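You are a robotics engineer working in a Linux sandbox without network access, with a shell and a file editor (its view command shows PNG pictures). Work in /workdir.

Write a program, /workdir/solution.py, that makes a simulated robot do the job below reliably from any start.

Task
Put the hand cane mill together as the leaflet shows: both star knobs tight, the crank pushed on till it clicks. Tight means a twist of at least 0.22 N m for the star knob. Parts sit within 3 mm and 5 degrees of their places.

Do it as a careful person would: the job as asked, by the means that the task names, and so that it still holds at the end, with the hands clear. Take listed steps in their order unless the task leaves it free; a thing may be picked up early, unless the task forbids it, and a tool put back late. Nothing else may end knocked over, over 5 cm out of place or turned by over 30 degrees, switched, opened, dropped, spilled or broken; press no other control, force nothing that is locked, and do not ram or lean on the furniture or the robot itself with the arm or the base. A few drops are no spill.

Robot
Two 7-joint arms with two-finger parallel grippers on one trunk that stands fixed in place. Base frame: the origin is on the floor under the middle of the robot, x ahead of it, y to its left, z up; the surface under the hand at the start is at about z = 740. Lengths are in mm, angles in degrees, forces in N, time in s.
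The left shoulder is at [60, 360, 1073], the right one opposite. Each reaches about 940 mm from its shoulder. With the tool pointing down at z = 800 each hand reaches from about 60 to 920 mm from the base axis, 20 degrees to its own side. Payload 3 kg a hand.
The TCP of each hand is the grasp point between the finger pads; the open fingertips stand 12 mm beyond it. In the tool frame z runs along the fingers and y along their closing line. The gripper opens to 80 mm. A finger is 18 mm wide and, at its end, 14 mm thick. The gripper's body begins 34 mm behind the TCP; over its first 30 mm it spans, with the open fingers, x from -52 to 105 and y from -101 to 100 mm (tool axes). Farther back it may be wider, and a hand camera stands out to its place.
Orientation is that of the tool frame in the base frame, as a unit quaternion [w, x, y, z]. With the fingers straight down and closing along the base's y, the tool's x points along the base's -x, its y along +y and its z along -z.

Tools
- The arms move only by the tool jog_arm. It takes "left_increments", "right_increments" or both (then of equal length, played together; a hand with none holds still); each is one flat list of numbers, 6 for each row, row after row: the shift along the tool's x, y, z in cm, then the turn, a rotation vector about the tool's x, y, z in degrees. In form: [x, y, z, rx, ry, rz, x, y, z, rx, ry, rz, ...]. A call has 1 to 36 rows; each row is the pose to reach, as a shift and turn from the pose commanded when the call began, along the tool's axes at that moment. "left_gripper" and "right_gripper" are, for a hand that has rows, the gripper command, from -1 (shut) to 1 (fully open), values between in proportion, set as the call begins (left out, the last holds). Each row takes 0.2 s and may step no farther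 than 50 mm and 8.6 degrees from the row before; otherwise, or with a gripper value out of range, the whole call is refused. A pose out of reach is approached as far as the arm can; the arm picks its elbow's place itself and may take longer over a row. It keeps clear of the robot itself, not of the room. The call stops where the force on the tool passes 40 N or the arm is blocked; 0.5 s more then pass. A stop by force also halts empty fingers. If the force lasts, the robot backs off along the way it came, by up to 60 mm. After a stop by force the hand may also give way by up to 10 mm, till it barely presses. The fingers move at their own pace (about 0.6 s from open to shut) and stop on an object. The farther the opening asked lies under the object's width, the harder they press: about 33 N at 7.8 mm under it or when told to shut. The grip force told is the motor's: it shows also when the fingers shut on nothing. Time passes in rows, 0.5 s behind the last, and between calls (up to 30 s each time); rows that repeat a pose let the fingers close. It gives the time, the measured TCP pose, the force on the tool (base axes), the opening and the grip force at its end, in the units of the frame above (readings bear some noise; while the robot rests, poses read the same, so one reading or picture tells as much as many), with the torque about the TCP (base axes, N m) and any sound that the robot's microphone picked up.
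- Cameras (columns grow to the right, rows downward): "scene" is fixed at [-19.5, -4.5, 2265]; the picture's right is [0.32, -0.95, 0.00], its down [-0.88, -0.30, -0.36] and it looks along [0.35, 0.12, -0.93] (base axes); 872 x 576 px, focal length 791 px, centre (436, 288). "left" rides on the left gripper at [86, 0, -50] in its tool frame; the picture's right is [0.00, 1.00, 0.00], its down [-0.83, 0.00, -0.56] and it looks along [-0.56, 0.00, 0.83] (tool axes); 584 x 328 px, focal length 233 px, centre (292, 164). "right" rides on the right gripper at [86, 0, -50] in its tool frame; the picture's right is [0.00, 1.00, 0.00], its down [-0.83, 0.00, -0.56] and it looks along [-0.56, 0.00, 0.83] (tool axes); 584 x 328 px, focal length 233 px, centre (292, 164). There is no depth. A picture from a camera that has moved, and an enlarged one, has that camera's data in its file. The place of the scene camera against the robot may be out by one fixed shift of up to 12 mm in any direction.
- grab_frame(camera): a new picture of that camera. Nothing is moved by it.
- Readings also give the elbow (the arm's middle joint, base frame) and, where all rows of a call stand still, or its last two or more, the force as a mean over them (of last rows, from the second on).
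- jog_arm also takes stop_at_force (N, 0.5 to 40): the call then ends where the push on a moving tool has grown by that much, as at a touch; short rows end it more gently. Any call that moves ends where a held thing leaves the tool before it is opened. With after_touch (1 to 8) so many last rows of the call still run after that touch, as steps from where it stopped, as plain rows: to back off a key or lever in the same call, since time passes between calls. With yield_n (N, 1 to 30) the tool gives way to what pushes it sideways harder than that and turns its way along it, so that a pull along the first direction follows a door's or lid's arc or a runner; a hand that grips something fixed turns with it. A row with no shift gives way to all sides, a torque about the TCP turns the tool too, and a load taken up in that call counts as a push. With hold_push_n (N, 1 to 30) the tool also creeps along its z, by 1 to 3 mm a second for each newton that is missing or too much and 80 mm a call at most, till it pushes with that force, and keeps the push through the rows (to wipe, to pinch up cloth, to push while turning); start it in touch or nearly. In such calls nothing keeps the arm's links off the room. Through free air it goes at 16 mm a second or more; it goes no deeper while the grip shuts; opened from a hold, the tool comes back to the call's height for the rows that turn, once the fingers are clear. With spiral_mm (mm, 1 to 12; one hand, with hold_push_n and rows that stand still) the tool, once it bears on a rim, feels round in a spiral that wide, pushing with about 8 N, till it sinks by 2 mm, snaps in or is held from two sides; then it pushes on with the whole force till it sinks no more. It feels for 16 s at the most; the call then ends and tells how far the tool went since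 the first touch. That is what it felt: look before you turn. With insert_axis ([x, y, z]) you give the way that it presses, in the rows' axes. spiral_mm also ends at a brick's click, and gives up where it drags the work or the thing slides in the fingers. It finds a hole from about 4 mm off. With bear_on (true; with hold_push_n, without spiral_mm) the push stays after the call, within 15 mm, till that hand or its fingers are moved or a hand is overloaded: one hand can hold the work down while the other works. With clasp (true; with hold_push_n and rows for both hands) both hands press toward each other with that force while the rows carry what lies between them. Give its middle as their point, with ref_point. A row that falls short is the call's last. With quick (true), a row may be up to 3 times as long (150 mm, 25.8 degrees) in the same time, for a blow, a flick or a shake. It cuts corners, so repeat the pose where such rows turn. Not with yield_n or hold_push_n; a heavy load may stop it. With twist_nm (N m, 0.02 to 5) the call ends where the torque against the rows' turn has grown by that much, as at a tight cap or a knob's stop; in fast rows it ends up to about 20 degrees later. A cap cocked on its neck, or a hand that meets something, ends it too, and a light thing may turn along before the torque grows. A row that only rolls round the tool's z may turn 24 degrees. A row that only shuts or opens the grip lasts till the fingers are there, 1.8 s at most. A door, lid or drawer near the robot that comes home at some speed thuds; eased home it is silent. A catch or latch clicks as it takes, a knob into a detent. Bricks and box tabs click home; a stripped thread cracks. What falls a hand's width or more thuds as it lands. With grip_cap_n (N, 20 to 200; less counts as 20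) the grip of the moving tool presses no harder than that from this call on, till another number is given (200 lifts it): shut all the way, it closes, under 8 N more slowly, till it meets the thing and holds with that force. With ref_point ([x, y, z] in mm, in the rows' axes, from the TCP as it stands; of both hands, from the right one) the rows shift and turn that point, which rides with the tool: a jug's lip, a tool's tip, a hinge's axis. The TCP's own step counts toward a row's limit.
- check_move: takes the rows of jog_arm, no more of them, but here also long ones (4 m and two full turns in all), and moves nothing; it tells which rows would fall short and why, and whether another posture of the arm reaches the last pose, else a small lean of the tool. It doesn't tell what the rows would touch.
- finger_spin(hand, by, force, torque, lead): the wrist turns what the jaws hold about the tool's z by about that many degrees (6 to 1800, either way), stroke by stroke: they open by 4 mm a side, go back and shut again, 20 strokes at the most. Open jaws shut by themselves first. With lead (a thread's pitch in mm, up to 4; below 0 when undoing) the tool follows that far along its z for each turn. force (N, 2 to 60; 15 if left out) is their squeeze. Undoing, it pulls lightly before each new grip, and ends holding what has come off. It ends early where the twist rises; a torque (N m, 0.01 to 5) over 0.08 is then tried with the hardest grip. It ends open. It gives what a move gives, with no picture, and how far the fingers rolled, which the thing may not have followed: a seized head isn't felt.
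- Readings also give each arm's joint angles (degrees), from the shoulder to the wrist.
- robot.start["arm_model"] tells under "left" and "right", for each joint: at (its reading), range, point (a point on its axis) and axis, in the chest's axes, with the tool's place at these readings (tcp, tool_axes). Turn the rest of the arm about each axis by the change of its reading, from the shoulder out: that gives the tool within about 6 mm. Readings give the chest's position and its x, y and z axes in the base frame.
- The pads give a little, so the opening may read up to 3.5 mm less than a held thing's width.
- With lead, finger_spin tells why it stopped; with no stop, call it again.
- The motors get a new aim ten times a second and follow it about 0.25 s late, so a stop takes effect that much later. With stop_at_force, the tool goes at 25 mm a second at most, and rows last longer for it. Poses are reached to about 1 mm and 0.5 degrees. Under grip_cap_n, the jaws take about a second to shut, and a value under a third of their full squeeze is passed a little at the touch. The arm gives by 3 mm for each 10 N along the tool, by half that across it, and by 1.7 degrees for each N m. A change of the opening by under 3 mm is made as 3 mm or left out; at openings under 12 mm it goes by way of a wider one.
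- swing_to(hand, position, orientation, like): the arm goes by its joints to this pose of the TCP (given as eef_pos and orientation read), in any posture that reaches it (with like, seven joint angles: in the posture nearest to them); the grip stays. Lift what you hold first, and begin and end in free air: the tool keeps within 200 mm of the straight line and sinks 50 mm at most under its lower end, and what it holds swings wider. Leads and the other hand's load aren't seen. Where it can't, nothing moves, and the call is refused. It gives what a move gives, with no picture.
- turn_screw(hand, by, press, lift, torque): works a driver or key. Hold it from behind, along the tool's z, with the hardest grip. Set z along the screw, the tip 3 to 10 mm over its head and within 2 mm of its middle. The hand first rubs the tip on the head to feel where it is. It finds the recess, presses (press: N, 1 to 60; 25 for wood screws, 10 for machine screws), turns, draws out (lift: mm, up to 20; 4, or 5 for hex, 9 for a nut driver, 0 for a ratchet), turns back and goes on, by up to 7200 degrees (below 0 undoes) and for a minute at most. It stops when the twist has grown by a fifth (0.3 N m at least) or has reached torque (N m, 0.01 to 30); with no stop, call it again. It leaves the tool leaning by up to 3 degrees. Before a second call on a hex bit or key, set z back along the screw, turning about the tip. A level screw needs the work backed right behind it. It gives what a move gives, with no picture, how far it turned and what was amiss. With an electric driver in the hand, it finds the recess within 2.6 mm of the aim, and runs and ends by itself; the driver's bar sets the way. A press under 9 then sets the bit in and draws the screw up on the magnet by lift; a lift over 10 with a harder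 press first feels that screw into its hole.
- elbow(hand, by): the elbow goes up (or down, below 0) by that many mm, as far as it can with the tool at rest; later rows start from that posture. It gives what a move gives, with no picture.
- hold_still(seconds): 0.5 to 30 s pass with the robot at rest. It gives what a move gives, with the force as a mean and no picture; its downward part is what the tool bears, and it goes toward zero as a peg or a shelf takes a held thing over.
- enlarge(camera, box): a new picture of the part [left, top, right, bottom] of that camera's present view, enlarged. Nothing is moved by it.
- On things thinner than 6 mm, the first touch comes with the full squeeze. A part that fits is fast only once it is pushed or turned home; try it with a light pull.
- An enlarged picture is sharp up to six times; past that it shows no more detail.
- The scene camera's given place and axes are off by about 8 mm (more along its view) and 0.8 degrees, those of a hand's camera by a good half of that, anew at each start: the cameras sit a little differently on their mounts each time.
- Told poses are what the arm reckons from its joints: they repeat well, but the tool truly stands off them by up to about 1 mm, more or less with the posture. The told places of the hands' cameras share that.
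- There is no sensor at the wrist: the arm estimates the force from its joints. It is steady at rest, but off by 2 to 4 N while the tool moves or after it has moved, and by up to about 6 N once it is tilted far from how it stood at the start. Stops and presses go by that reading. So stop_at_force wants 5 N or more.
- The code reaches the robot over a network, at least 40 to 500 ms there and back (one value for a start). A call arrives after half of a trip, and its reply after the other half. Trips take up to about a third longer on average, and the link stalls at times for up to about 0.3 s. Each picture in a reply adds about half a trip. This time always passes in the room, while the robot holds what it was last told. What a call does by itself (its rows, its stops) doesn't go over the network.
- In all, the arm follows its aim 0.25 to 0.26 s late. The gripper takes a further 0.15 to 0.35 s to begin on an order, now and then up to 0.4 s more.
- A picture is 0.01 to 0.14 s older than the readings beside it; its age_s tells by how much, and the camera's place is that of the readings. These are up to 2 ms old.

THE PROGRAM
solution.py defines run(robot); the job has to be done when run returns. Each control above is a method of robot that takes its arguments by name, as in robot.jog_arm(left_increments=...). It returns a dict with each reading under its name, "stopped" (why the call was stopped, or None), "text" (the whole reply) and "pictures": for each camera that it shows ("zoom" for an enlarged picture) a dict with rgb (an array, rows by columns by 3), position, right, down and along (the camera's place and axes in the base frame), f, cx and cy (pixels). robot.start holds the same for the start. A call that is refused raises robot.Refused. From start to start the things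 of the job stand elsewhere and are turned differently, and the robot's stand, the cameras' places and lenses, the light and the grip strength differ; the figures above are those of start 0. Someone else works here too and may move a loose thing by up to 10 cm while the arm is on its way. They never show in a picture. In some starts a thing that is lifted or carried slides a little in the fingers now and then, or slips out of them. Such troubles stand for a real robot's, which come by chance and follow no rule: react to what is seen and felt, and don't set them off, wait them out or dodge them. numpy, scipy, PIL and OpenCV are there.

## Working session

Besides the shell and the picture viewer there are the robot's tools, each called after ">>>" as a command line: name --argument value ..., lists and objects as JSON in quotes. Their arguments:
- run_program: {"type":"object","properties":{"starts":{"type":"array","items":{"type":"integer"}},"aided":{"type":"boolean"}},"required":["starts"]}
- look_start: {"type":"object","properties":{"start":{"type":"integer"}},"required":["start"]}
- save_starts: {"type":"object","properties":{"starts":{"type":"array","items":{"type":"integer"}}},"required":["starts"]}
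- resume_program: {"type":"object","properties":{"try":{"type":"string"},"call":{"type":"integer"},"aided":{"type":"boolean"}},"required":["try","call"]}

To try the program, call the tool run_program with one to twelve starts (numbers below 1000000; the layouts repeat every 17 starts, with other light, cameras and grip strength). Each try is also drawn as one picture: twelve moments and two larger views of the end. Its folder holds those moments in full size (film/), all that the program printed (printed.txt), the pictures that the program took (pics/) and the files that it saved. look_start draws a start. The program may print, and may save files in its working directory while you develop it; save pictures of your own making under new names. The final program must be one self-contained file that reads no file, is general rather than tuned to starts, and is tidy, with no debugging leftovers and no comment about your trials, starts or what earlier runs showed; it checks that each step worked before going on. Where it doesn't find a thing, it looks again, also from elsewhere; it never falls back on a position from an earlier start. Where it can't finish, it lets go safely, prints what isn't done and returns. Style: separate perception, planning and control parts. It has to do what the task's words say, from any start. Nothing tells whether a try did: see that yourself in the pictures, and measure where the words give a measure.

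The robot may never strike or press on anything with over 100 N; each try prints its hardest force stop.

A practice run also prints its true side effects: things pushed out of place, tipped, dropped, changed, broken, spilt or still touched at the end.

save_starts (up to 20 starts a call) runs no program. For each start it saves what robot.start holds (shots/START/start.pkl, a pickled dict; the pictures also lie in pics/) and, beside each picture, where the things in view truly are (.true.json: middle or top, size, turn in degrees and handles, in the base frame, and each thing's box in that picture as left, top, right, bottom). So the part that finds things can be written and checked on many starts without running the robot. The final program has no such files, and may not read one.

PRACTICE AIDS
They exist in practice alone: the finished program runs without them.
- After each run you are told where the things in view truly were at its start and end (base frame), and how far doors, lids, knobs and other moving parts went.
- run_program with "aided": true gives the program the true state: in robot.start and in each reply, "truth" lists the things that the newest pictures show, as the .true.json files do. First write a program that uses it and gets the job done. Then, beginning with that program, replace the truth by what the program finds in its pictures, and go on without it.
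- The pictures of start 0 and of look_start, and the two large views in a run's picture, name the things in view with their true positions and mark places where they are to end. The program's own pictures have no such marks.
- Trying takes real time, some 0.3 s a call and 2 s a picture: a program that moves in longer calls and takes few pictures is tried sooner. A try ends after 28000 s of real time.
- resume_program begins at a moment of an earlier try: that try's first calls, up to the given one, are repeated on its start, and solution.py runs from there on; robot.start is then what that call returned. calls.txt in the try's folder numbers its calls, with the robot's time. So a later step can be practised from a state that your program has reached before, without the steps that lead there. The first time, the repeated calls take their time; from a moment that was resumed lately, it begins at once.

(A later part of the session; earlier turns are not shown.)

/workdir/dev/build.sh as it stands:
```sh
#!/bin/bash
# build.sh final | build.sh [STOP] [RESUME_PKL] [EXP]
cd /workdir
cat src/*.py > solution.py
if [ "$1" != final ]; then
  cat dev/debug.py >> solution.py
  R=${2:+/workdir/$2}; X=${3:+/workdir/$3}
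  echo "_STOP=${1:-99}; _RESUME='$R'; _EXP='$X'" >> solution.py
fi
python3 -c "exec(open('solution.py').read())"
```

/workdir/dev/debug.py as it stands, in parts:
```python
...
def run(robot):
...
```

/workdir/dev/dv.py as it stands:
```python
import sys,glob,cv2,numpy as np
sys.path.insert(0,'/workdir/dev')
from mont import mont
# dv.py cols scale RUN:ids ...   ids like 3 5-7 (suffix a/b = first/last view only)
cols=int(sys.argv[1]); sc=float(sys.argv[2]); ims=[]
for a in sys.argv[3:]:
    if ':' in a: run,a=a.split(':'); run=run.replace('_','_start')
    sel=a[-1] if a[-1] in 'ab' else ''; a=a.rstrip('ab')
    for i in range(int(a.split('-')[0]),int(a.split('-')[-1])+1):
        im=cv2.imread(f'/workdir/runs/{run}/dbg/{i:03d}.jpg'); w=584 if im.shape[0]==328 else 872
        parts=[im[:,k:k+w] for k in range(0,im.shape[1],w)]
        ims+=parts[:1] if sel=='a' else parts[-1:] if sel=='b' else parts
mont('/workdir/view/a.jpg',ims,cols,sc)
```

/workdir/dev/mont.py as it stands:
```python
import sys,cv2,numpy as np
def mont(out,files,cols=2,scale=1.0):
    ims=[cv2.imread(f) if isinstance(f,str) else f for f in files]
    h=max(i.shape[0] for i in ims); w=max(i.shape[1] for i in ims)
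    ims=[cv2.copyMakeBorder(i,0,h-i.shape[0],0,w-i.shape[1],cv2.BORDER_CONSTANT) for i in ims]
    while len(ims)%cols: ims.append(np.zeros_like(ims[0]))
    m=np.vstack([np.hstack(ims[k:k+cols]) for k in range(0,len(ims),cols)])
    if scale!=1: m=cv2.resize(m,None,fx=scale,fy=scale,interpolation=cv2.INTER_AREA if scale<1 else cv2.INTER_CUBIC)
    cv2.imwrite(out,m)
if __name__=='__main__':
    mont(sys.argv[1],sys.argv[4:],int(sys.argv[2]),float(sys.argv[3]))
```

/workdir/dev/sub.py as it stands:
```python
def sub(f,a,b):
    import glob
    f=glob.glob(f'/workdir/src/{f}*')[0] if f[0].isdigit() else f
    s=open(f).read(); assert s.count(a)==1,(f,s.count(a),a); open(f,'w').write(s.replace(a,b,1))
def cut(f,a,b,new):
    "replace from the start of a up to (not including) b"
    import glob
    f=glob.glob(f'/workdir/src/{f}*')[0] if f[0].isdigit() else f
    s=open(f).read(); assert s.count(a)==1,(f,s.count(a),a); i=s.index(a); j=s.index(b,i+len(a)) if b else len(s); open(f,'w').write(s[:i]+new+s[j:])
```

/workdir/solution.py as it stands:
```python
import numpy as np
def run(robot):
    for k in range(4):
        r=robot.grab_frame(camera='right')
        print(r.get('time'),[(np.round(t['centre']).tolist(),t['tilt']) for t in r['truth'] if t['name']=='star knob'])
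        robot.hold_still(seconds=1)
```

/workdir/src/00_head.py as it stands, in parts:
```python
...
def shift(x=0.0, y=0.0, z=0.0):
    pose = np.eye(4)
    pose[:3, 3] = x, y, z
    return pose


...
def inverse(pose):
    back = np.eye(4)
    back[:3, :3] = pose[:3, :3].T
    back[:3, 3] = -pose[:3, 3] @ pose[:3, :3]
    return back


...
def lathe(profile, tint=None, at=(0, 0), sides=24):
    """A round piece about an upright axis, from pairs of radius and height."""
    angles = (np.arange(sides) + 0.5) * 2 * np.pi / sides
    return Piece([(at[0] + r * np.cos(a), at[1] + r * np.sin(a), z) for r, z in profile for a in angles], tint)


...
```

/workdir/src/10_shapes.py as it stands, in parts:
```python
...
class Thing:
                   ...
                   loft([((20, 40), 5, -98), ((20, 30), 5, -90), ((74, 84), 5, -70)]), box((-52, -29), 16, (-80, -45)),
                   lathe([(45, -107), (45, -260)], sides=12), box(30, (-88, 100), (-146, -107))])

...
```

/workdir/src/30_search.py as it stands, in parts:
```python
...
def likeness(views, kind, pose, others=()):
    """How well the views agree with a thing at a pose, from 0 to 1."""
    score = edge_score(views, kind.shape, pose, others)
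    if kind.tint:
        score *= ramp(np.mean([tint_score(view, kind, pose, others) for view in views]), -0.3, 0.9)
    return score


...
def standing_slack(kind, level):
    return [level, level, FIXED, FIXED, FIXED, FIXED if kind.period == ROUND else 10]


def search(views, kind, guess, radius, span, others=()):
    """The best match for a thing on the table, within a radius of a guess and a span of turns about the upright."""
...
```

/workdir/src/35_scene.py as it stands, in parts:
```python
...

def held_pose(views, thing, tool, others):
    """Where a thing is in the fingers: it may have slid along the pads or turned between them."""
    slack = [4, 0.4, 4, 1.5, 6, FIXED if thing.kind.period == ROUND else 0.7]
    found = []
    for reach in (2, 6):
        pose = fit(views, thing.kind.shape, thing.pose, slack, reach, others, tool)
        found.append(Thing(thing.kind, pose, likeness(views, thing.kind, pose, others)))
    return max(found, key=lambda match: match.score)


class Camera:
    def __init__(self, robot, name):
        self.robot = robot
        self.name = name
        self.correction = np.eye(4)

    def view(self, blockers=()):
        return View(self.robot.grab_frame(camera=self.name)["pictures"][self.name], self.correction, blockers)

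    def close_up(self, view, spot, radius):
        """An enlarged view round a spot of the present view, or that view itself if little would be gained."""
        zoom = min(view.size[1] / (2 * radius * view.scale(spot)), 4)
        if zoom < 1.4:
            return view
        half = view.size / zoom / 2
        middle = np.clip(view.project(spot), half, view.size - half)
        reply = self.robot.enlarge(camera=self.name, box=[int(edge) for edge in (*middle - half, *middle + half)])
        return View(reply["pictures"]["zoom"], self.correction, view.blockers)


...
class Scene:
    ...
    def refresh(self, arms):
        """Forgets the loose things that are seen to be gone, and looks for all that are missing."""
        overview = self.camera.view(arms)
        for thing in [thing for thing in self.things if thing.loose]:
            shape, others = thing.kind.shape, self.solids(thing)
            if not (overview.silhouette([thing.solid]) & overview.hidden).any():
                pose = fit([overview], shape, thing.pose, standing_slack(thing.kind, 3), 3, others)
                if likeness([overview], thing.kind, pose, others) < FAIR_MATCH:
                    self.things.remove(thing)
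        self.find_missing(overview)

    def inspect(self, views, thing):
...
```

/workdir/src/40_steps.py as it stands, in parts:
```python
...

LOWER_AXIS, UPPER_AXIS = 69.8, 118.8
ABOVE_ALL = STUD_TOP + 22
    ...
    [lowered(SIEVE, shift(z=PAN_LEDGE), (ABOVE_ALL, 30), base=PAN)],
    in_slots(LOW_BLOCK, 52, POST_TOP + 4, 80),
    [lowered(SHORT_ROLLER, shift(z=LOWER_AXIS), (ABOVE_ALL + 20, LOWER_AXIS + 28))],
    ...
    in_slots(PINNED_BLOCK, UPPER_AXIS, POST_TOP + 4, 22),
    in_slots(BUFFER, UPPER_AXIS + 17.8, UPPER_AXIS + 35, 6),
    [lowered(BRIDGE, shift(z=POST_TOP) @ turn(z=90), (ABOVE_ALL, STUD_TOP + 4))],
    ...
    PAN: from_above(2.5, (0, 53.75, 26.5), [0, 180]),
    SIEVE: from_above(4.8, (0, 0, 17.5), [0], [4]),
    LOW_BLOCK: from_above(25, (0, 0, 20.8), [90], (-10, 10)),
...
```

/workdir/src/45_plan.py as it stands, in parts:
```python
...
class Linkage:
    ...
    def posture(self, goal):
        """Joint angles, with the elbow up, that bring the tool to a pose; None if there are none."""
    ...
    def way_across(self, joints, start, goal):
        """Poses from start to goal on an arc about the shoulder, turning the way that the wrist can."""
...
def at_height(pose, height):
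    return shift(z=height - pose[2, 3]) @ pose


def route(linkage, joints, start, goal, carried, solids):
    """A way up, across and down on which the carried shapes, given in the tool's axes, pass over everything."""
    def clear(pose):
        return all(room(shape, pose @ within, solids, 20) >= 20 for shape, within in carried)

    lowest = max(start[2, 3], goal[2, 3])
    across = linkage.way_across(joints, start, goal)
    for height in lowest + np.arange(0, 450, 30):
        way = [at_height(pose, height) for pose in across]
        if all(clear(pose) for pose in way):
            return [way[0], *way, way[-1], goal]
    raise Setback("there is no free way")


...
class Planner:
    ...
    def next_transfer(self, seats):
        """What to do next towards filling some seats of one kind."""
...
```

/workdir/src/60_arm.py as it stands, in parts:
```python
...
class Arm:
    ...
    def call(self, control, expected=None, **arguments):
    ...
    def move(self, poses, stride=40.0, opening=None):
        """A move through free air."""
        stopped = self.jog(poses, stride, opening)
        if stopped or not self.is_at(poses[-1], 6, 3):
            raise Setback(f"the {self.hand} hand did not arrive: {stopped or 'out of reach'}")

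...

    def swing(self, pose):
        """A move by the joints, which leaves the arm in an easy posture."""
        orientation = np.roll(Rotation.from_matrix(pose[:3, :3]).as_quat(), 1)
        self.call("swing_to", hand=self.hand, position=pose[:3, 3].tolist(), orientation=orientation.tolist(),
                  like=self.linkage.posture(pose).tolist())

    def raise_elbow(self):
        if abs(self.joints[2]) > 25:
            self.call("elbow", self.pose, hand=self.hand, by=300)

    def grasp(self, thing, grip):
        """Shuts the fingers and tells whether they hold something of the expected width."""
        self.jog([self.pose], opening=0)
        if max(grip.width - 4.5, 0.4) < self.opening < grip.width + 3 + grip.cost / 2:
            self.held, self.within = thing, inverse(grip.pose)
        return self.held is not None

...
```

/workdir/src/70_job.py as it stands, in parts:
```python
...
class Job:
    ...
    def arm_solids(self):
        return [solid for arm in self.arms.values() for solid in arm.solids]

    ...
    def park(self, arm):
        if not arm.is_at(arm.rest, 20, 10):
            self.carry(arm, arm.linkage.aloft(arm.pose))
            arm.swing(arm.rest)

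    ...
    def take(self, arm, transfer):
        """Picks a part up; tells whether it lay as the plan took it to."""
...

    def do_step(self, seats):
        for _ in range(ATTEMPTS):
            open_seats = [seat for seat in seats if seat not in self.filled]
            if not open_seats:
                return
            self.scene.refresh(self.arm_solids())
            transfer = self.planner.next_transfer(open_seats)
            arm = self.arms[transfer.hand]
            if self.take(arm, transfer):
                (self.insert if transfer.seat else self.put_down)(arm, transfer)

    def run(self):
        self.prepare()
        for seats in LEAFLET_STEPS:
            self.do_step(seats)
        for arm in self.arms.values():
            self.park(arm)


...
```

>>> resume_program --try "009_start11" --call 78 --aided true

```text
start 11: the program ran to its end; ended at 149 s after 8 calls; force stops 0; side effects: none; picture: runs/010_start11/film.png
truly, at the start (base frame, mm): juice pan middle [398.0, 272.0, 752.0], turned -67.0 degrees; pulp sieve middle [524.0, 490.0, 750.0], turned 11.0 degrees; low bearing block middle [656.0, -175.0, 749.0], turned 47.0 degrees; tall bearing block middle [543.0, -222.0, 764.0], turned 18.0 degrees; pinned bearing block middle [360.0, -144.0, 755.0], turned 116.0 degrees; rubber buffer middle [805.0, -303.0, 748.0], turned -51.0 degrees; low bearing block middle [443.0, -180.0, 749.0], turned 35.0 degrees; tall bearing block middle [551.0, -134.0, 764.0], turned 140.0 degrees; pinned bearing block middle [639.0, -277.0, 755.0], turned -28.0 degrees; rubber buffer middle [395.0, -295.0, 748.0], turned -148.0 degrees; short roller middle [652.0, 422.0, 776.0], turned -6.0 degrees; long roller middle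 [734.0, 400.0, 776.0], turned -6.0 degrees; bridge plate middle [709.0, 27.0, 759.0], turned -56.0 degrees; gear cover middle [635.0, 685.0, 811.0], turned 179.0 degrees; star knob middle [604.0, 9.0, 754.0], turned -177.0 degrees; star knob middle [528.0, -322.0, 754.0], turned 68.0 degrees
truly, at the end (base frame, mm): juice pan middle [564.0, 143.0, 765.0], turned -92.0 degrees; pulp sieve middle [524.0, 490.0, 750.0], turned 11.0 degrees; low bearing block middle [656.0, -175.0, 749.0], turned 47.0 degrees; pinned bearing block middle [360.0, -144.0, 755.0], turned 116.0 degrees; rubber buffer middle [805.0, -303.0, 748.0], turned -51.0 degrees; low bearing block middle [443.0, -180.0, 749.0], turned 35.0 degrees; tall bearing block middle [551.0, -134.0, 764.0], turned 140.0 degrees; pinned bearing block middle [639.0, -277.0, 755.0], turned -28.0 degrees; rubber buffer middle [395.0, -295.0, 748.0], turned -148.0 degrees; short roller middle [652.0, 422.0, 776.0], turned -6.0 degrees; long roller middle [734.0, 400.0, 776.0], turned -6.0 degrees; bridge plate middle [361.0, 30.0, 745.0], turned -60.0 degrees; gear cover middle [635.0, 685.0, 811.0], turned 179.0 degrees; star knob middle [518.0, 36.0, 754.0], turned 144.0 degrees; crank middle [781.0, -159.0, 753.0], turned 4.0 degrees; plate rest middle [709.0, 27.0, 747.0], turned -56.0 degrees
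None [([507.0, 33.0, 757.0], 82), ([528.0, -322.0, 754.0], 0)]
None [([518.0, 36.0, 754.0], 64), ([528.0, -322.0, 754.0], 0)]
None [([518.0, 36.0, 754.0], 64), ([528.0, -322.0, 754.0], 0)]
None [([518.0, 36.0, 754.0], 64), ([528.0, -322.0, 754.0], 0)]
```

View /workdir/view/a.jpg

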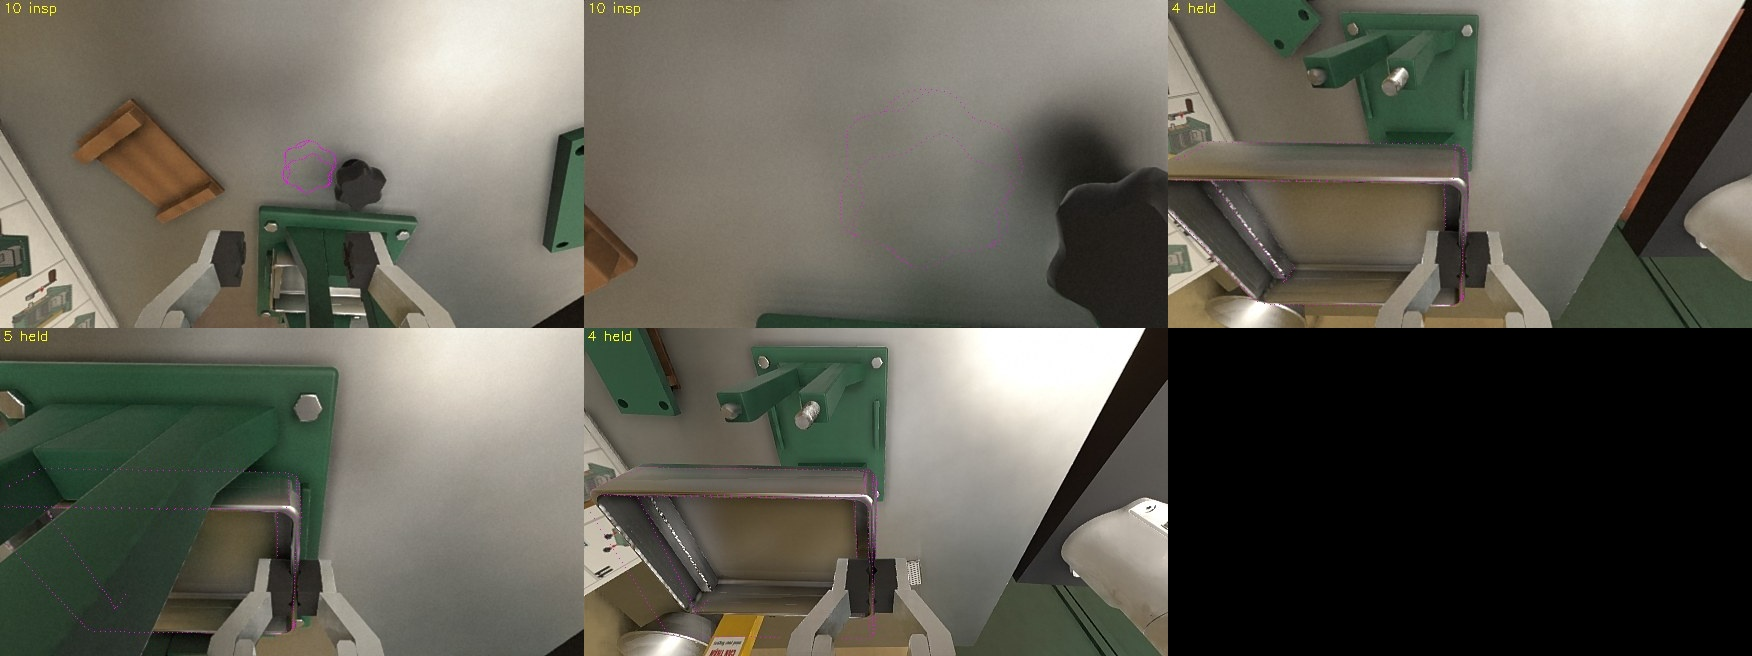

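```bash
cd /workdir
PYTHONPATH=dev python3 - <<'E'
from sub import *
cut('35','def held_pose','class Camera','''def held_pose(views, thing, tool, others):
    """Where a thing is in the fingers: as it was, unless it is clearly seen to have slid or turned."""
    sag = 3 if thing.kind is PAN else 0.4
    roll = FIXED if thing.kind.period == ROUND else 0.4
    firm, slid = [0.4, 0.3, 0.4, sag, 0.7, roll], [4, 0.3, 4, sag, 6, roll]
    found = []
    for slack, reach, doubt in ((firm, 3, 0), (slid, 2, 0.08), (slid, 6, 0.08)):
        pose = fit(views, thing.kind.shape, thing.pose, slack, reach, others, tool)
        found.append((Thing(thing.kind, pose, likeness(views, thing.kind, pose, others)), doubt))
    return max(found, key=lambda match: match[0].score - match[1])[0]


''')
sub('60','''            self.held, self.within = thing, inverse(grip.pose)
''','''            x, _, z = (inverse(self.pose) @ thing.pose @ grip.pose)[:3, 3]
            self.held, self.within = thing, shift(x, 0, z) @ inverse(grip.pose)
''')
sub('40','(0, 0, 17.5), [0], [4])','(0, 0, 17.5), [0], (4.3, 2, 6.6))')
sub('10','lathe([(45, -107), (45, -260)], sides=12)','lathe([(44.5, -107), (44.5, -260)], sides=12)')
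sub('35','''                pose = fit([overview], shape, thing.pose, standing_slack(thing.kind, 3), 3, others)
                if likeness([overview], thing.kind, pose, others) < FAIR_MATCH:
                    self.things.remove(thing)''','''                pose = fit([overview], shape, thing.pose, standing_slack(thing.kind, 3), 3, others)
                if likeness([overview], thing.kind, pose, others) < FAIR_MATCH:
                    view = self.camera.close_up(overview, thing.middle, 2 * shape.radius)
                    if search([view], thing.kind, thing.pose, 10, min(20, thing.kind.period), others).score < FAIR_MATCH:
                        self.things.remove(thing)''')
E
bash dev/build.sh
```

```text
(no output)
```

>>> run_program --starts '[10,3,7]' --aided true

```text
start 10: the program ran to its end; ended at 282 s after 135 calls; force stops 0; side effects: mill lower is still touched; picture: runs/011_start10/film.png
truly, at the start (base frame, mm): juice pan middle [366.0, 216.0, 752.0], turned 161.0 degrees; pulp sieve middle [414.0, 492.0, 750.0], turned -74.0 degrees; low bearing block middle [635.0, 89.0, 749.0], turned -89.0 degrees; tall bearing block middle [685.0, 304.0, 764.0], turned 10.0 degrees; pinned bearing block middle [641.0, -314.0, 755.0], turned -174.0 degrees; rubber buffer middle [406.0, -70.0, 748.0], turned -53.0 degrees; low bearing block middle [622.0, -127.0, 749.0], turned -179.0 degrees; tall bearing block middle [527.0, -215.0, 764.0], turned 175.0 degrees; pinned bearing block middle [646.0, 25.0, 755.0], turned 89.0 degrees; rubber buffer middle [725.0, 1.0, 748.0], turned -100.0 degrees; short roller middle [605.0, 440.0, 776.0], turned 31.0 degrees; long roller middle [684.0, 472.0, 776.0], turned 31.0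 degrees; bridge plate middle [741.0, 135.0, 759.0], turned -87.0 degrees; gear cover middle [724.0, 636.0, 811.0], turned 97.0 degrees; star knob middle [808.0, -169.0, 754.0], turned -124.0 degrees; star knob middle [450.0, -328.0, 754.0], turned 137.0 degrees
truly, at the end (base frame, mm): juice pan middle [543.0, 200.0, 762.0], turned 96.0 degrees; pulp sieve middle [544.0, 200.0, 772.0], turned -84.0 degrees; tall bearing block middle [685.0, 304.0, 764.0], turned 10.0 degrees; pinned bearing block middle [641.0, -314.0, 755.0], turned -174.0 degrees; rubber buffer middle [406.0, -70.0, 748.0], turned -53.0 degrees; low bearing block middle [537.0, 258.0, 803.0], turned -84.0 degrees; tall bearing block middle [527.0, -215.0, 764.0], turned 175.0 degrees; pinned bearing block middle [646.0, 25.0, 755.0], turned 89.0 degrees; rubber buffer middle [725.0, 1.0, 748.0], turned -100.0 degrees; short roller middle [542.0, 211.0, 812.0], turned 6.0 degrees; long roller middle [684.0, 472.0, 776.0], turned 31.0 degrees; bridge plate middle [741.0, 135.0, 759.0], turned -87.0 degrees; gear cover middle [724.0, 636.0, 811.0], turned 97.0 degrees; star knob middle [808.0, -169.0, 754.0], turned -124.0 degrees; star knob middle [450.0, -328.0, 754.0], turned 137.0 degrees; crank middle [691.0, -214.0, 753.0], turned 18.0 degrees
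EXC Setback('the short roller stuck 3 mm short of its seat')
filled 4 cpu 21 wall 318 rss 210

start 3: the program ran to its end; ended at 50 s after 39 calls; force stops 0; side effects: none; picture: runs/011_start3/film.png
truly, at the start (base frame, mm): juice pan middle [408.0, 289.0, 752.0], turned 3.0 degrees; pulp sieve middle [606.0, 702.0, 750.0], turned -82.0 degrees; low bearing block middle [453.0, -258.0, 749.0], turned 125.0 degrees; tall bearing block middle [732.0, -252.0, 764.0], turned 23.0 degrees; pinned bearing block middle [561.0, 38.0, 755.0], turned -115.0 degrees; rubber buffer middle [581.0, -163.0, 748.0], turned 174.0 degrees; low bearing block middle [351.0, 24.0, 749.0], turned -108.0 degrees; tall bearing block middle [520.0, -68.0, 764.0], turned -108.0 degrees; pinned bearing block middle [458.0, 160.0, 755.0], turned 131.0 degrees; rubber buffer middle [802.0, 2.0, 748.0], turned -73.0 degrees; short roller middle [611.0, 478.0, 776.0], turned -28.0 degrees; long roller middle [679.0, 428.0, 776.0], turned -28.0 degrees; bridge plate middle [703.0, 83.0, 759.0], turned -75.0 degrees; gear cover middle [833.0, 609.0, 811.0], turned 28.0 degrees; star knob middle [622.0, 98.0, 754.0], turned -5.0 degrees; star knob middle [424.0, -144.0, 754.0], turned 83.0 degrees
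truly, at the end (base frame, mm): juice pan middle [408.0, 289.0, 752.0], turned 3.0 degrees; pulp sieve middle [606.0, 702.0, 750.0], turned -82.0 degrees; low bearing block middle [453.0, -258.0, 749.0], turned 125.0 degrees; tall bearing block middle [732.0, -252.0, 764.0], turned 23.0 degrees; pinned bearing block middle [561.0, 38.0, 755.0], turned -115.0 degrees; rubber buffer middle [581.0, -163.0, 748.0], turned 174.0 degrees; low bearing block middle [351.0, 24.0, 749.0], turned -108.0 degrees; tall bearing block middle [520.0, -68.0, 764.0], turned -108.0 degrees; pinned bearing block middle [458.0, 160.0, 755.0], turned 131.0 degrees; rubber buffer middle [802.0, 2.0, 748.0], turned -73.0 degrees; short roller middle [611.0, 478.0, 776.0], turned -28.0 degrees; long roller middle [679.0, 428.0, 776.0], turned -28.0 degrees; bridge plate middle [703.0, 83.0, 759.0], turned -75.0 degrees; gear cover middle [833.0, 609.0, 811.0], turned 28.0 degrees; star knob middle [622.0, 98.0, 754.0], turned -5.0 degrees; star knob middle [424.0, -144.0, 754.0], turned 83.0 degrees
EXC Setback('the right hand did not arrive: out of reach')
filled 0 cpu 13 wall 72 rss 190

start 7: the program ran to its end; ended at 306 s after 161 calls; force stops 0; side effects: mill lower is still touched; picture: runs/011_start7/film.png
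truly, at the start (base frame, mm): juice pan middle [439.0, 226.0, 752.0], turned 17.0 degrees; pulp sieve middle [685.0, 520.0, 750.0], turned -71.0 degrees; low bearing block middle [505.0, -106.0, 749.0], turned 118.0 degrees; tall bearing block middle [634.0, -236.0, 764.0], turned 61.0 degrees; pinned bearing block middle [535.0, -452.0, 755.0], turned -138.0 degrees; rubber buffer middle [803.0, -204.0, 748.0], turned 17.0 degrees; low bearing block middle [773.0, -128.0, 749.0], turned -68.0 degrees; tall bearing block middle [625.0, -120.0, 764.0], turned -142.0 degrees; pinned bearing block middle [800.0, 49.0, 755.0], turned 168.0 degrees; rubber buffer middle [498.0, -183.0, 748.0], turned -122.0 degrees; short roller middle [639.0, 290.0, 776.0], turned 6.0 degrees; long roller middle [724.0, 285.0, 776.0], turned 6.0 degrees; bridge plate middle [739.0, -3.0, 759.0], turned -88.0 degrees; gear cover middle [697.0, 119.0, 811.0], turned -14.0 degrees; star knob middle [664.0, -53.0, 754.0], turned -121.0 degrees; star knob middle [487.0, -307.0, 754.0], turned 146.0 degrees
truly, at the end (base frame, mm): juice pan middle [577.0, 51.0, 762.0], turned 92.0 degrees; pulp sieve middle [577.0, 50.0, 772.0], turned -88.0 degrees; low bearing block middle [579.0, -7.0, 803.0], turned -88.0 degrees; tall bearing block middle [634.0, -236.0, 764.0], turned 61.0 degrees; pinned bearing block middle [535.0, -452.0, 755.0], turned -138.0 degrees; rubber buffer middle [803.0, -204.0, 748.0], turned 17.0 degrees; low bearing block middle [575.0, 109.0, 803.0], turned 92.0 degrees; tall bearing block middle [625.0, -120.0, 764.0], turned -142.0 degrees; pinned bearing block middle [800.0, 49.0, 755.0], turned 168.0 degrees; rubber buffer middle [498.0, -183.0, 748.0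], turned -122.0 degrees; short roller middle [577.0, 61.0, 812.0], turned 2.0 degrees; long roller middle [723.0, 285.0, 776.0], turned 6.0 degrees; bridge plate middle [739.0, -3.0, 759.0], turned -88.0 degrees; gear cover middle [450.0, 450.0, 811.0], turned -29.0 degrees; star knob middle [664.0, -53.0, 754.0], turned -121.0 degrees; star knob middle [487.0, -307.0, 754.0], turned 146.0 degrees
EXC Setback('the short roller stuck 3 mm short of its seat')
filled 4 cpu 20 wall 355 rss 186
```

```bash
cd /workdir && cat > dev/lg.sh <<'E'
#!/bin/bash
# lg.sh 011_10 [FROM_PATTERN] [all]  : log without (or with) call lines
f=/workdir/runs/${1/_/_start}/log.txt
sed -n "/${2:-.}/,\$p" $f | grep -v '^  File\|^    \|^Traceback\|^<run_path\|^$' | if [ -n "$3" ]; then cat; else grep -v '^  [0-9].*\] $\|remeasure frame'; fi | sed "s/'stop_at_force'/sf/; s/'gripper'/g/; s/ jog_a//" | cut -c1-${W:-170}
E
chmod +x dev/lg.sh; dev/lg.sh 011_10 'STEP 0'; dev/lg.sh 011_10 'STEP 2' all | head -24 | tail -12;  tail -20 runs/011_start3/log.txt | grep '^  [0-9]' | cut -c1-250;  dev/lg.sh 011_3 calib all; grep -i 'sound\|thud' runs/011*/log.txt | cut -c1-300; python3 dev/dv.py 3 0.9 011_10:13-16b 19-22b
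```

```text
==== STEP 0 juice pan call 44 t 74.6
refresh gone rubber buffer [404 -73 748] 0.79
PLAN juice pan right seat from [365 216] to [543 199 749] cost 2+0 w 2.5 lean 0
inspect juice   0.61 [-0.8 -0.6 0.0 -0.0 -0.0 -0.4] truth-est [0.3 -0.1 0.8] tilt 0 <3>
held juice  0.55 [-0.1 0.1 -0.0 -0.2 -0.2 -0.0] truth-est [-0.3 -1.4 0.5] tilt 1 <4>
held juice  0.55 [0.7 -0.1 3.3 -1.7 0.2 0.2] truth-est [-0.5 -0.1 -0.7] tilt 2 <5>
remeasure juice  True 0.69 [-0.5 -0.5 -0.1 0.1 -0.4 0.3] truth-est [-0.9 0.6 0.6] tilt 0 <6>
remeasure juice  True 0.69 [-0.6 -0.5 0.0 0.0 -0.0 0.3] truth-est [-0.9 0.6 0.5] tilt 0 <7>
==== STEP 1 pulp sieve call 62 t 112.0
PLAN pulp sieve left seat from [413 495] to [544 199 762] cost 5+0 w 4.8 lean 0
inspect pulp s  0.65 [2.5 -0.2 -0.0 0.0 -0.0 0.3] truth-est [0.2 -0.7 0.2] tilt 0 <8>
held pulp s 0.69 [-0.2 0.0 -0.2 -0.1 -0.2 0.0] truth-est [0.1 0.5 0.6] tilt 0 <9>
remeasure juice  True 0.62 [0.9 -0.1 -0.0 0.0 0.0 -0.0] truth-est [-0.8 -0.2 0.5] tilt 0 <10>
held pulp s 0.67 [0.1 0.0 0.1 0.0 0.0 -0.0] truth-est [-0.1 0.5 0.8] tilt 0 <11>
remeasure juice  False 0.62 [0.0 0.0 0.0 0.0 0.0 0.0] truth-est [-0.8 -0.2 0.5] tilt 0 <12>
remeasure pulp s True 0.70 [-0.5 0.2 -0.6 -0.4 0.3 -0.3] truth-est [-0.1 -0.8 0.6] tilt 0 <13>
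==== STEP 2 low bearing block call 80 t 157.8
refresh new rubber buffer [404 -73 748] 0.77
PLAN low bearing block left seat from [635 87] to [549 142 792] cost 2+6 w 25 lean 0
inspect low be  0.66 [-1.5 -1.1 0.0 0.0 -0.0 0.2] truth-est [0.7 0.1 0.6] tilt 0 <14>
held low be 0.74 [-0.3 -0.1 0.3 -0.0 -0.1 -0.1] truth-est [0.0 0.6 0.6] tilt 0 <15>
held low be 0.76 [-0.1 0.0 0.1 -0.0 -0.0 -0.0] truth-est [0.2 -0.0 0.6] tilt 0 <16>
remeasure low be False 0.68 [0.0 0.0 0.0 0.0 0.0 0.0] truth-est [0.4 -0.4 2.5] tilt 0 <17>
PLAN low bearing block right seat from [622 -131] to [537 258 792] cost 2+6 w 25 lean 0
inspect low be  0.73 [-0.2 3.9 0.0 0.0 0.0 -0.2] truth-est [0.1 0.4 0.6] tilt 0 <18>
  111 227s r elbow n0 {'by': 300} [526.4 256.8 963.1] F [1 -0 -2] M [0.12 0.15 0.19] w 24.6 q [45 51 13 58 -10 72 -129] ## {'right hand out of reach, approached as far as
held low be 0.78 [-0.3 0.1 -0.1 -0.1 0.1 0.3] truth-est [0.4 0.9 0.5] tilt 0 <19>
held low be 0.78 [-0.1 -0.0 0.0 0.0 0.1 0.1] truth-est [0.1 0.9 0.3] tilt 0 <20>
remeasure low be False 0.70 [0.0 0.0 0.0 0.0 0.0 0.0] truth-est [0.0 1.2 2.1] tilt 0 <21>
==== STEP 3 short roller call 121 t 240.5
PLAN short roller left seat from [611 432] to [543 199 810] cost 2+0 w 43.6 lean 0
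inspect short   0.37 [-1.5 -1.4 -0.0 -0.0 -0.0 0.2] truth-est [-0.6 1.1 0.8] tilt 90 <22>
held short  0.52 [-0.2 -0.0 1.9 0.0 -1.6 0.1] truth-est [0.1 0.9 -0.5] tilt 88 <23>
held short  0.25 [0.1 -0.0 -0.1 0.0 0.1 -0.1] truth-est [-0.0 1.5 -0.4] tilt 90 <24>
  135 282s l n12 {sf: 8.0} [542.6 203.7 817.2] F [0 0 -5] M [-0.09 -0.04 0.02] w 42.1 q [7 21 10 135 -12 26 -57] ## {'stopped': "stopped in row 12 (left hand): the force 
!! SETBACK the short roller stuck 3 mm short of its seat
held low be 0.76 [-0.1 0.0 0.1 -0.0 -0.0 -0.0] truth-est [0.2 -0.0 0.6] tilt 0 <16>
remeasure frame True 0.66 [0.3 -0.0 0.1 -0.0 0.0 0.0]  
  95 190s l n19 {sf: 8.0} [558.7 142.3 872.0] F [-0 -1 0] M [-0.01 -0.09 0.04] w 24.6 q [11 18 13 129 -7 34 34] 
  96 192s l n1 {g: -0.2} [558.9 142.4 872.1] F [-0 -1 1] M [0.04 -0.07 -0.02] w 31.6 q [10 18 13 129 -6 34 34] 
  97 194s l n7  [559.4 142.4 961.5] F [-0 -1 0] M [0.01 -0.07 -0.03] w 31.6 q [9 8 14 127 -2 46 31] 
remeasure low be False 0.68 [0.0 0.0 0.0 0.0 0.0 0.0] truth-est [0.4 -0.4 2.5] tilt 0 <17>
PLAN low bearing block right seat from [622 -131] to [537 258 792] cost 2+6 w 25 lean 0
  101 199s l n10  [559.5 140.9 1080.7] F [1 0 -0] M [0.02 0.18 0.03] w 31.6 q [9 -1 14 118 0 63 30] 
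  102 203s l swing n0  [99.2 689.8 1133.4] F [0 -0 -0] M [0.14 0.11 0.08] w 31.6 q [-82 -42 -1 147 -1 74 -23] 
  103 207s r swing n0  [575.4 -140.4 1079.9] F [0 -1 0] M [0.17 0.03 0.22] w 13.3 q [13 2 10 115 -0 63 -68] 
  104 212s r n18 {g: -0.03} [623.3 -122.1 826.5] F [1 -1 1] M [0.00 0.17 0.13] w 39.4 q [15 32 8 114 -8 35 -63] 
inspect low be  0.73 [-0.2 3.9 0.0 0.0 0.0 -0.2] truth-est [0.1 0.4 0.6] tilt 0 <18>
calib [2.54 -0.15 6.24 -0.09 -0.19 -0.93] frame [585.66 233.77 739.36 0.00 0.00 -0.18] score 0.59 <1>
  36 39s l n10  [549.6 222.0 1080.2] F [-0 -0 2] M [-0.10 0.04 -0.08] w 16.0 q [10 -7 6 125 1 62 83] 
  37 42s l swing n0  [100.1 689.7 1132.8] F [1 0 2] M [-0.13 0.21 0.00] w 16.0 q [-81 -42 -2 147 -1 74 -22] 
  38 47s r swing n0  [414.9 73.1 1079.6] F [1 0 -1] M [0.07 0.05 0.01] w 80.0 q [47 2 4 115 -0 63 82] 
  39 50s r n14 {g: 0.75} [551.9 239.2 1079.8] F [0 -1 -2] M [0.08 0.05 0.05] w 69.8 q [50 58 0 27 -0 95 82] ## {'right hand out of reach, approached as far as the arm can
!! SETBACK the right hand did not arrive: out of reach
```

View /workdir/view/a.jpg

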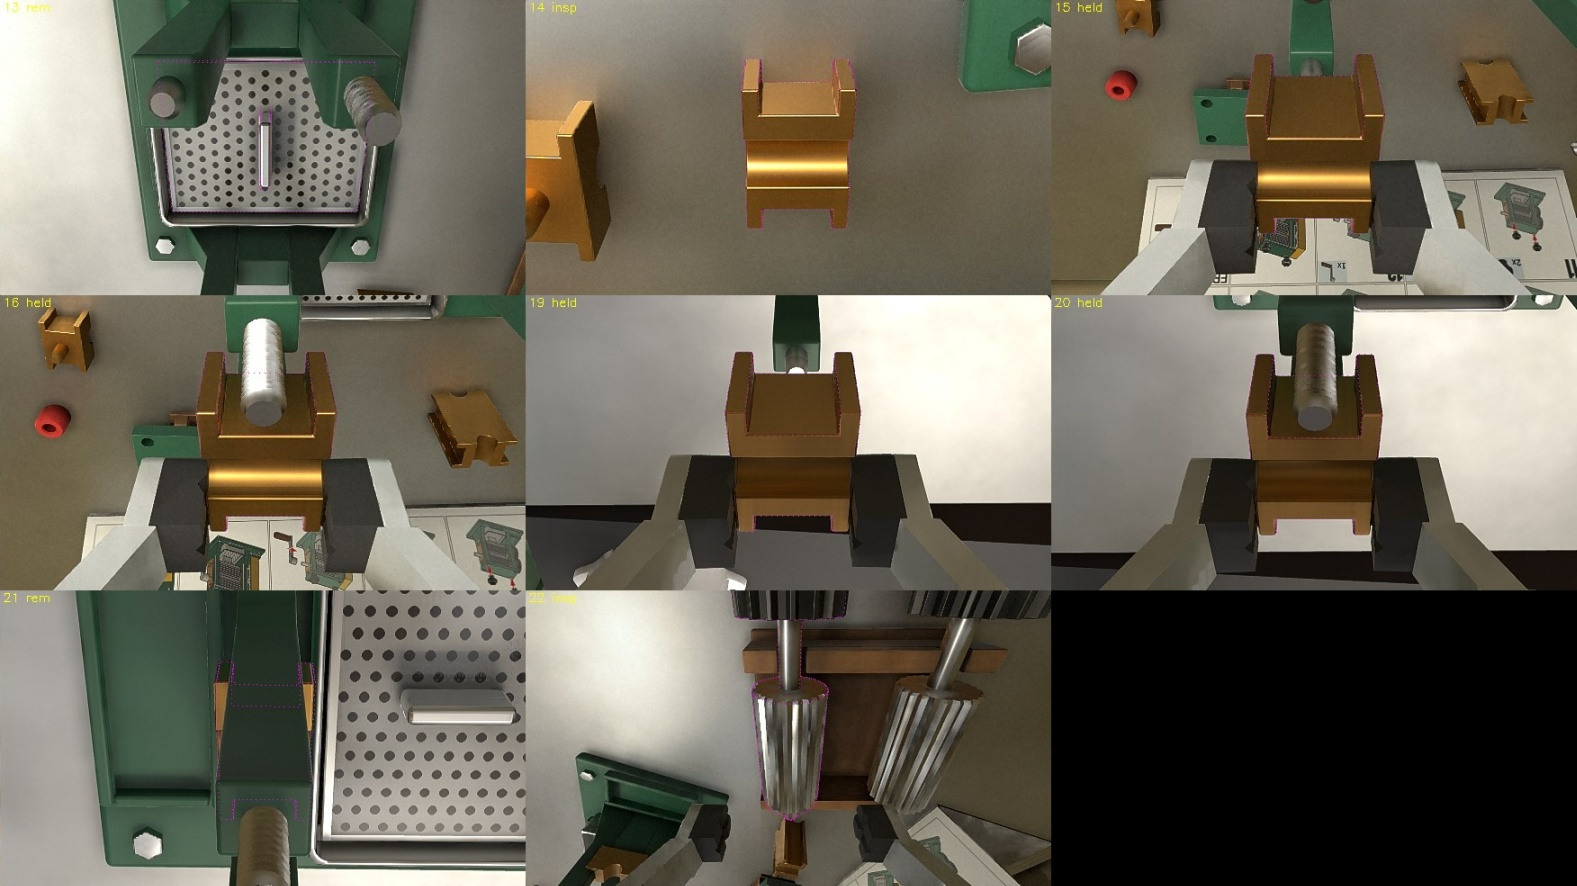

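```bash
cd /workdir && PYTHONPATH=dev python3 - <<'E'
from sub import *
sub('40','69.8, 118.8','72.0, 121.0')
sub('40','LOW_BLOCK, 52,','LOW_BLOCK, 54,')
sub('40','UPPER_AXIS + 17.8','UPPER_AXIS + 18')
cut('45','    lowest = max(start','        if all(clear','''    across = linkage.way_across(joints, start, goal)
    for height in min(start[2, 3], goal[2, 3]) + np.arange(0, 450, 20):
        way = [at_height(pose, max(height, pose[2, 3])) for pose in across]
''')
E
ls runs/011_start10 runs/011_start7 | grep state03; bash dev/build.sh 99 runs/011_start10/state03_c121.pkl
```

```text
state03_c121.pkl
state03_c135.pkl
```

>>> resume_program --try "011_start10" --call 121 --aided true

```text
start 10: the program ran to its end; ended at 246 s after 3 calls; force stops 0; side effects: none; picture: runs/012_start10/film.png
truly, at the start (base frame, mm): juice pan middle [366.0, 216.0, 752.0], turned 161.0 degrees; pulp sieve middle [414.0, 492.0, 750.0], turned -74.0 degrees; low bearing block middle [635.0, 89.0, 749.0], turned -89.0 degrees; tall bearing block middle [685.0, 304.0, 764.0], turned 10.0 degrees; pinned bearing block middle [641.0, -314.0, 755.0], turned -174.0 degrees; rubber buffer middle [406.0, -70.0, 748.0], turned -53.0 degrees; low bearing block middle [622.0, -127.0, 749.0], turned -179.0 degrees; tall bearing block middle [527.0, -215.0, 764.0], turned 175.0 degrees; pinned bearing block middle [646.0, 25.0, 755.0], turned 89.0 degrees; rubber buffer middle [725.0, 1.0, 748.0], turned -100.0 degrees; short roller middle [605.0, 440.0, 776.0], turned 31.0 degrees; long roller middle [684.0, 472.0, 776.0], turned 31.0 degrees; bridge plate middle [741.0, 135.0, 759.0], turned -87.0 degrees; gear cover middle [724.0, 636.0, 811.0], turned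 97.0 degrees; star knob middle [808.0, -169.0, 754.0], turned -124.0 degrees; star knob middle [450.0, -328.0, 754.0], turned 137.0 degrees
truly, at the end (base frame, mm): juice pan middle [543.0, 200.0, 762.0], turned 96.0 degrees; pulp sieve middle [544.0, 200.0, 772.0], turned -84.0 degrees; low bearing block middle [549.0, 142.0, 803.0], turned -84.0 degrees; tall bearing block middle [685.0, 304.0, 764.0], turned 10.0 degrees; pinned bearing block middle [641.0, -314.0, 755.0], turned -174.0 degrees; rubber buffer middle [406.0, -70.0, 748.0], turned -53.0 degrees; low bearing block middle [537.0, 257.0, 803.0], turned -84.0 degrees; tall bearing block middle [527.0, -215.0, 764.0], turned 175.0 degrees; pinned bearing block middle [646.0, 25.0, 755.0], turned 89.0 degrees; rubber buffer middle [725.0, 1.0, 748.0], turned -100.0 degrees; short roller middle [605.0, 440.0, 776.0], turned 31.0 degrees; long roller middle [684.0, 472.0, 776.0], turned 31.0 degrees; bridge plate middle [741.0, 135.0, 759.0], turned -87.0 degrees; gear cover middle [724.0, 636.0, 811.0], turned 97.0 degrees; star knob middle [808.0, -169.0, 754.0], turned -124.0 degrees; star knob middle [450.0, -328.0, 754.0], turned 137.0 degrees
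EXC Setback('the right arm refused a move: it found no way there; nothing moved')
filled 4 cpu 1 wall 4 rss 143
```

```bash
cd /workdir && dev/lg.sh 012_10
```

```text
==== STEP 3 short roller call 121 t 0
PLAN short roller left seat from [611 432] to [543 199 812] cost 2+0 w 43.6 lean 0
  124 swing_to REFUSED it found no way there; nothing moved
!! SETBACK the right arm refused a move: it found no way there; nothing moved
Refused: it found no way there; nothing moved
The above exception was the direct cause of the following exception:
```

```bash
cd /workdir && PYTHONPATH=dev python3 - <<'E'
from sub import *
cut('60','    def swing(','    def raise_elbow','''    def swing(self, pose):
        """A move by the joints high over the table, which leaves the arm in an easy posture.
        Where the robot finds no such way, the hand first goes a part of it on an arc."""
        orientation = np.roll(Rotation.from_matrix(pose[:3, :3]).as_quat(), 1)
        for _ in range(8):
            try:
                return self.call("swing_to", hand=self.hand, position=pose[:3, 3].tolist(),
                                 orientation=orientation.tolist(), like=self.linkage.posture(pose).tolist())
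            except Setback:
                self.move(self.linkage.way_across(self.joints, self.pose, pose)[:10])
                self.raise_elbow()

''')
E
bash dev/build.sh 99 runs/011_start10/state03_c121.pkl
```

```text
(no output)
```

>>> resume_program --try "011_start10" --call 121 --aided true

```text
start 10: the program ran to its end; ended at 293 s after 22 calls; force stops 0; side effects: none; picture: runs/013_start10/film.png
truly, at the start (base frame, mm): juice pan middle [366.0, 216.0, 752.0], turned 161.0 degrees; pulp sieve middle [414.0, 492.0, 750.0], turned -74.0 degrees; low bearing block middle [635.0, 89.0, 749.0], turned -89.0 degrees; tall bearing block middle [685.0, 304.0, 764.0], turned 10.0 degrees; pinned bearing block middle [641.0, -314.0, 755.0], turned -174.0 degrees; rubber buffer middle [406.0, -70.0, 748.0], turned -53.0 degrees; low bearing block middle [622.0, -127.0, 749.0], turned -179.0 degrees; tall bearing block middle [527.0, -215.0, 764.0], turned 175.0 degrees; pinned bearing block middle [646.0, 25.0, 755.0], turned 89.0 degrees; rubber buffer middle [725.0, 1.0, 748.0], turned -100.0 degrees; short roller middle [605.0, 440.0, 776.0], turned 31.0 degrees; long roller middle [684.0, 472.0, 776.0], turned 31.0 degrees; bridge plate middle [741.0, 135.0, 759.0], turned -87.0 degrees; gear cover middle [724.0, 636.0, 811.0], turned 97.0 degrees; star knob middle [808.0, -169.0, 754.0], turned -124.0 degrees; star knob middle [450.0, -328.0, 754.0], turned 137.0 degrees
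truly, at the end (base frame, mm): juice pan middle [543.0, 200.0, 762.0], turned 96.0 degrees; pulp sieve middle [544.0, 200.0, 772.0], turned -84.0 degrees; low bearing block middle [549.0, 142.0, 803.0], turned -84.0 degrees; tall bearing block middle [632.0, 259.0, 764.0], turned 10.0 degrees; pinned bearing block middle [641.0, -314.0, 755.0], turned -174.0 degrees; rubber buffer middle [406.0, -70.0, 748.0], turned -53.0 degrees; low bearing block middle [537.0, 258.0, 803.0], turned -84.0 degrees; tall bearing block middle [527.0, -215.0, 764.0], turned 175.0 degrees; pinned bearing block middle [646.0, 25.0, 755.0], turned 89.0 degrees; rubber buffer middle [725.0, 1.0, 748.0], turned -100.0 degrees; short roller middle [542.0, 210.0, 812.0], turned 6.0 degrees; long roller middle [684.0, 471.0, 776.0], turned 31.0 degrees; bridge plate middle [741.0, 135.0, 759.0], turned -87.0 degrees; gear cover middle [724.0, 636.0, 811.0], turned 97.0 degrees; star knob middle [808.0, -169.0, 754.0], turned -124.0 degrees; star knob middle [450.0, -328.0, 754.0], turned 137.0 degrees
EXC Setback('the tall bearing block is no longer where it was')
filled 5 cpu 3 wall 58 rss 156
```

```bash
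cd /workdir && dev/lg.sh 013_10
```

```text
==== STEP 3 short roller call 121 t 0
PLAN short roller left seat from [611 432] to [543 199 812] cost 2+0 w 43.6 lean 0
inspect short   0.37 [-1.3 -1.6 -0.0 0.0 0.0 -0.2] truth-est [-0.9 1.3 0.8] tilt 90 <1>
held short  0.48 [-0.2 -0.1 -0.7 0.0 0.4 0.0] truth-est [-0.3 1.0 -0.4] tilt 90 <2>
held short  0.34 [-0.0 -0.0 -0.3 -0.0 -0.0 -0.1] truth-est [0.2 0.8 -0.4] tilt 89 <3>
remeasure short  False 0.49 [0.0 0.0 0.0 0.0 -0.0 0.0] truth-est [0.1 1.3 0.0] tilt 90 <4>
==== STEP 4 tall bearing block call 139 t 285.9
PLAN tall bearing block left seat from [687 304] to [549 141 812] cost 2+1 w 25 lean 0
inspect tall b  0.00 [10.4 2.0 -0.0 0.0 0.0 10.4] truth-est [-44.7 -41.2 0.1] tilt 0 <5>
!! SETBACK the tall bearing block is no longer where it was
```

```bash
cd /workdir && PYTHONPATH=dev python3 - <<'E'
from sub import *
cut('70','    def do_step(','    def run(self)','''    def advance(self, seats):
        self.scene.refresh(self.arm_solids())
        transfer = self.planner.next_transfer(seats)
        arm = self.arms[transfer.hand]
        if self.take(arm, transfer):
            (self.insert if transfer.seat else self.put_down)(arm, transfer)

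    def do_step(self, seats):
        for _ in range(ATTEMPTS):
            open_seats = [seat for seat in seats if seat not in self.filled]
            if not open_seats:
                return
            try:
                self.advance(open_seats)
            except Setback:
                if any(arm.held for arm in self.arms.values()):
                    raise
                for arm in self.arms.values():
                    self.park(arm)

''')
E
bash dev/build.sh 99 runs/013_start10/state04_c139.pkl; tail -3 runs/013_start10/calls.txt | cut -c1-100
```

```text
141 292.2 s jog_arm
142 292.5 s grab_frame
143 293.0 s enlarge
```

>>> resume_program --try "013_start10" --call 139 --aided true

```text
start 10: the program ran to its end; ended at 390 s after 48 calls; force stops 0; side effects: none; picture: runs/014_start10/film.png
truly, at the start (base frame, mm): juice pan middle [366.0, 216.0, 752.0], turned 161.0 degrees; pulp sieve middle [414.0, 492.0, 750.0], turned -74.0 degrees; low bearing block middle [635.0, 89.0, 749.0], turned -89.0 degrees; tall bearing block middle [685.0, 304.0, 764.0], turned 10.0 degrees; pinned bearing block middle [641.0, -314.0, 755.0], turned -174.0 degrees; rubber buffer middle [406.0, -70.0, 748.0], turned -53.0 degrees; low bearing block middle [622.0, -127.0, 749.0], turned -179.0 degrees; tall bearing block middle [527.0, -215.0, 764.0], turned 175.0 degrees; pinned bearing block middle [646.0, 25.0, 755.0], turned 89.0 degrees; rubber buffer middle [725.0, 1.0, 748.0], turned -100.0 degrees; short roller middle [605.0, 440.0, 776.0], turned 31.0 degrees; long roller middle [684.0, 472.0, 776.0], turned 31.0 degrees; bridge plate middle [741.0, 135.0, 759.0], turned -87.0 degrees; gear cover middle [724.0, 636.0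, 811.0], turned 97.0 degrees; star knob middle [808.0, -169.0, 754.0], turned -124.0 degrees; star knob middle [450.0, -328.0, 754.0], turned 137.0 degrees
truly, at the end (base frame, mm): juice pan middle [543.0, 200.0, 762.0], turned 96.0 degrees; pulp sieve middle [544.0, 200.0, 772.0], turned -84.0 degrees; tall bearing block middle [493.0, 492.0, 759.0], turned 10.0 degrees; pinned bearing block middle [641.0, -314.0, 755.0], turned -174.0 degrees; rubber buffer middle [406.0, -70.0, 748.0], turned -53.0 degrees; low bearing block middle [537.0, 258.0, 803.0], turned -84.0 degrees; tall bearing block middle [549.0, 142.0, 836.0], turned -84.0 degrees; pinned bearing block middle [646.0, 25.0, 755.0], turned 89.0 degrees; rubber buffer middle [725.0, 1.0, 748.0], turned -100.0 degrees; short roller middle [542.0, 210.0, 812.0], turned 6.0 degrees; long roller middle [684.0, 471.0, 776.0], turned 31.0 degrees; bridge plate middle [741.0, 135.0, 759.0], turned -87.0 degrees; gear cover middle [724.0, 636.0, 811.0], turned 97.0 degrees; star knob middle [808.0, -169.0, 754.0], turned -124.0 degrees; star knob middle [450.0, -328.0, 754.0], turned 137.0 degrees; crank middle [691.0, -214.0, 753.0], turned 18.0 degrees
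EXC Setback('the left hand did not arrive: stopped in row 16 (left hand): the held thing left the tool; the commanded pose is now the measured one')
filled 6 cpu 7 wall 127 rss 177
```

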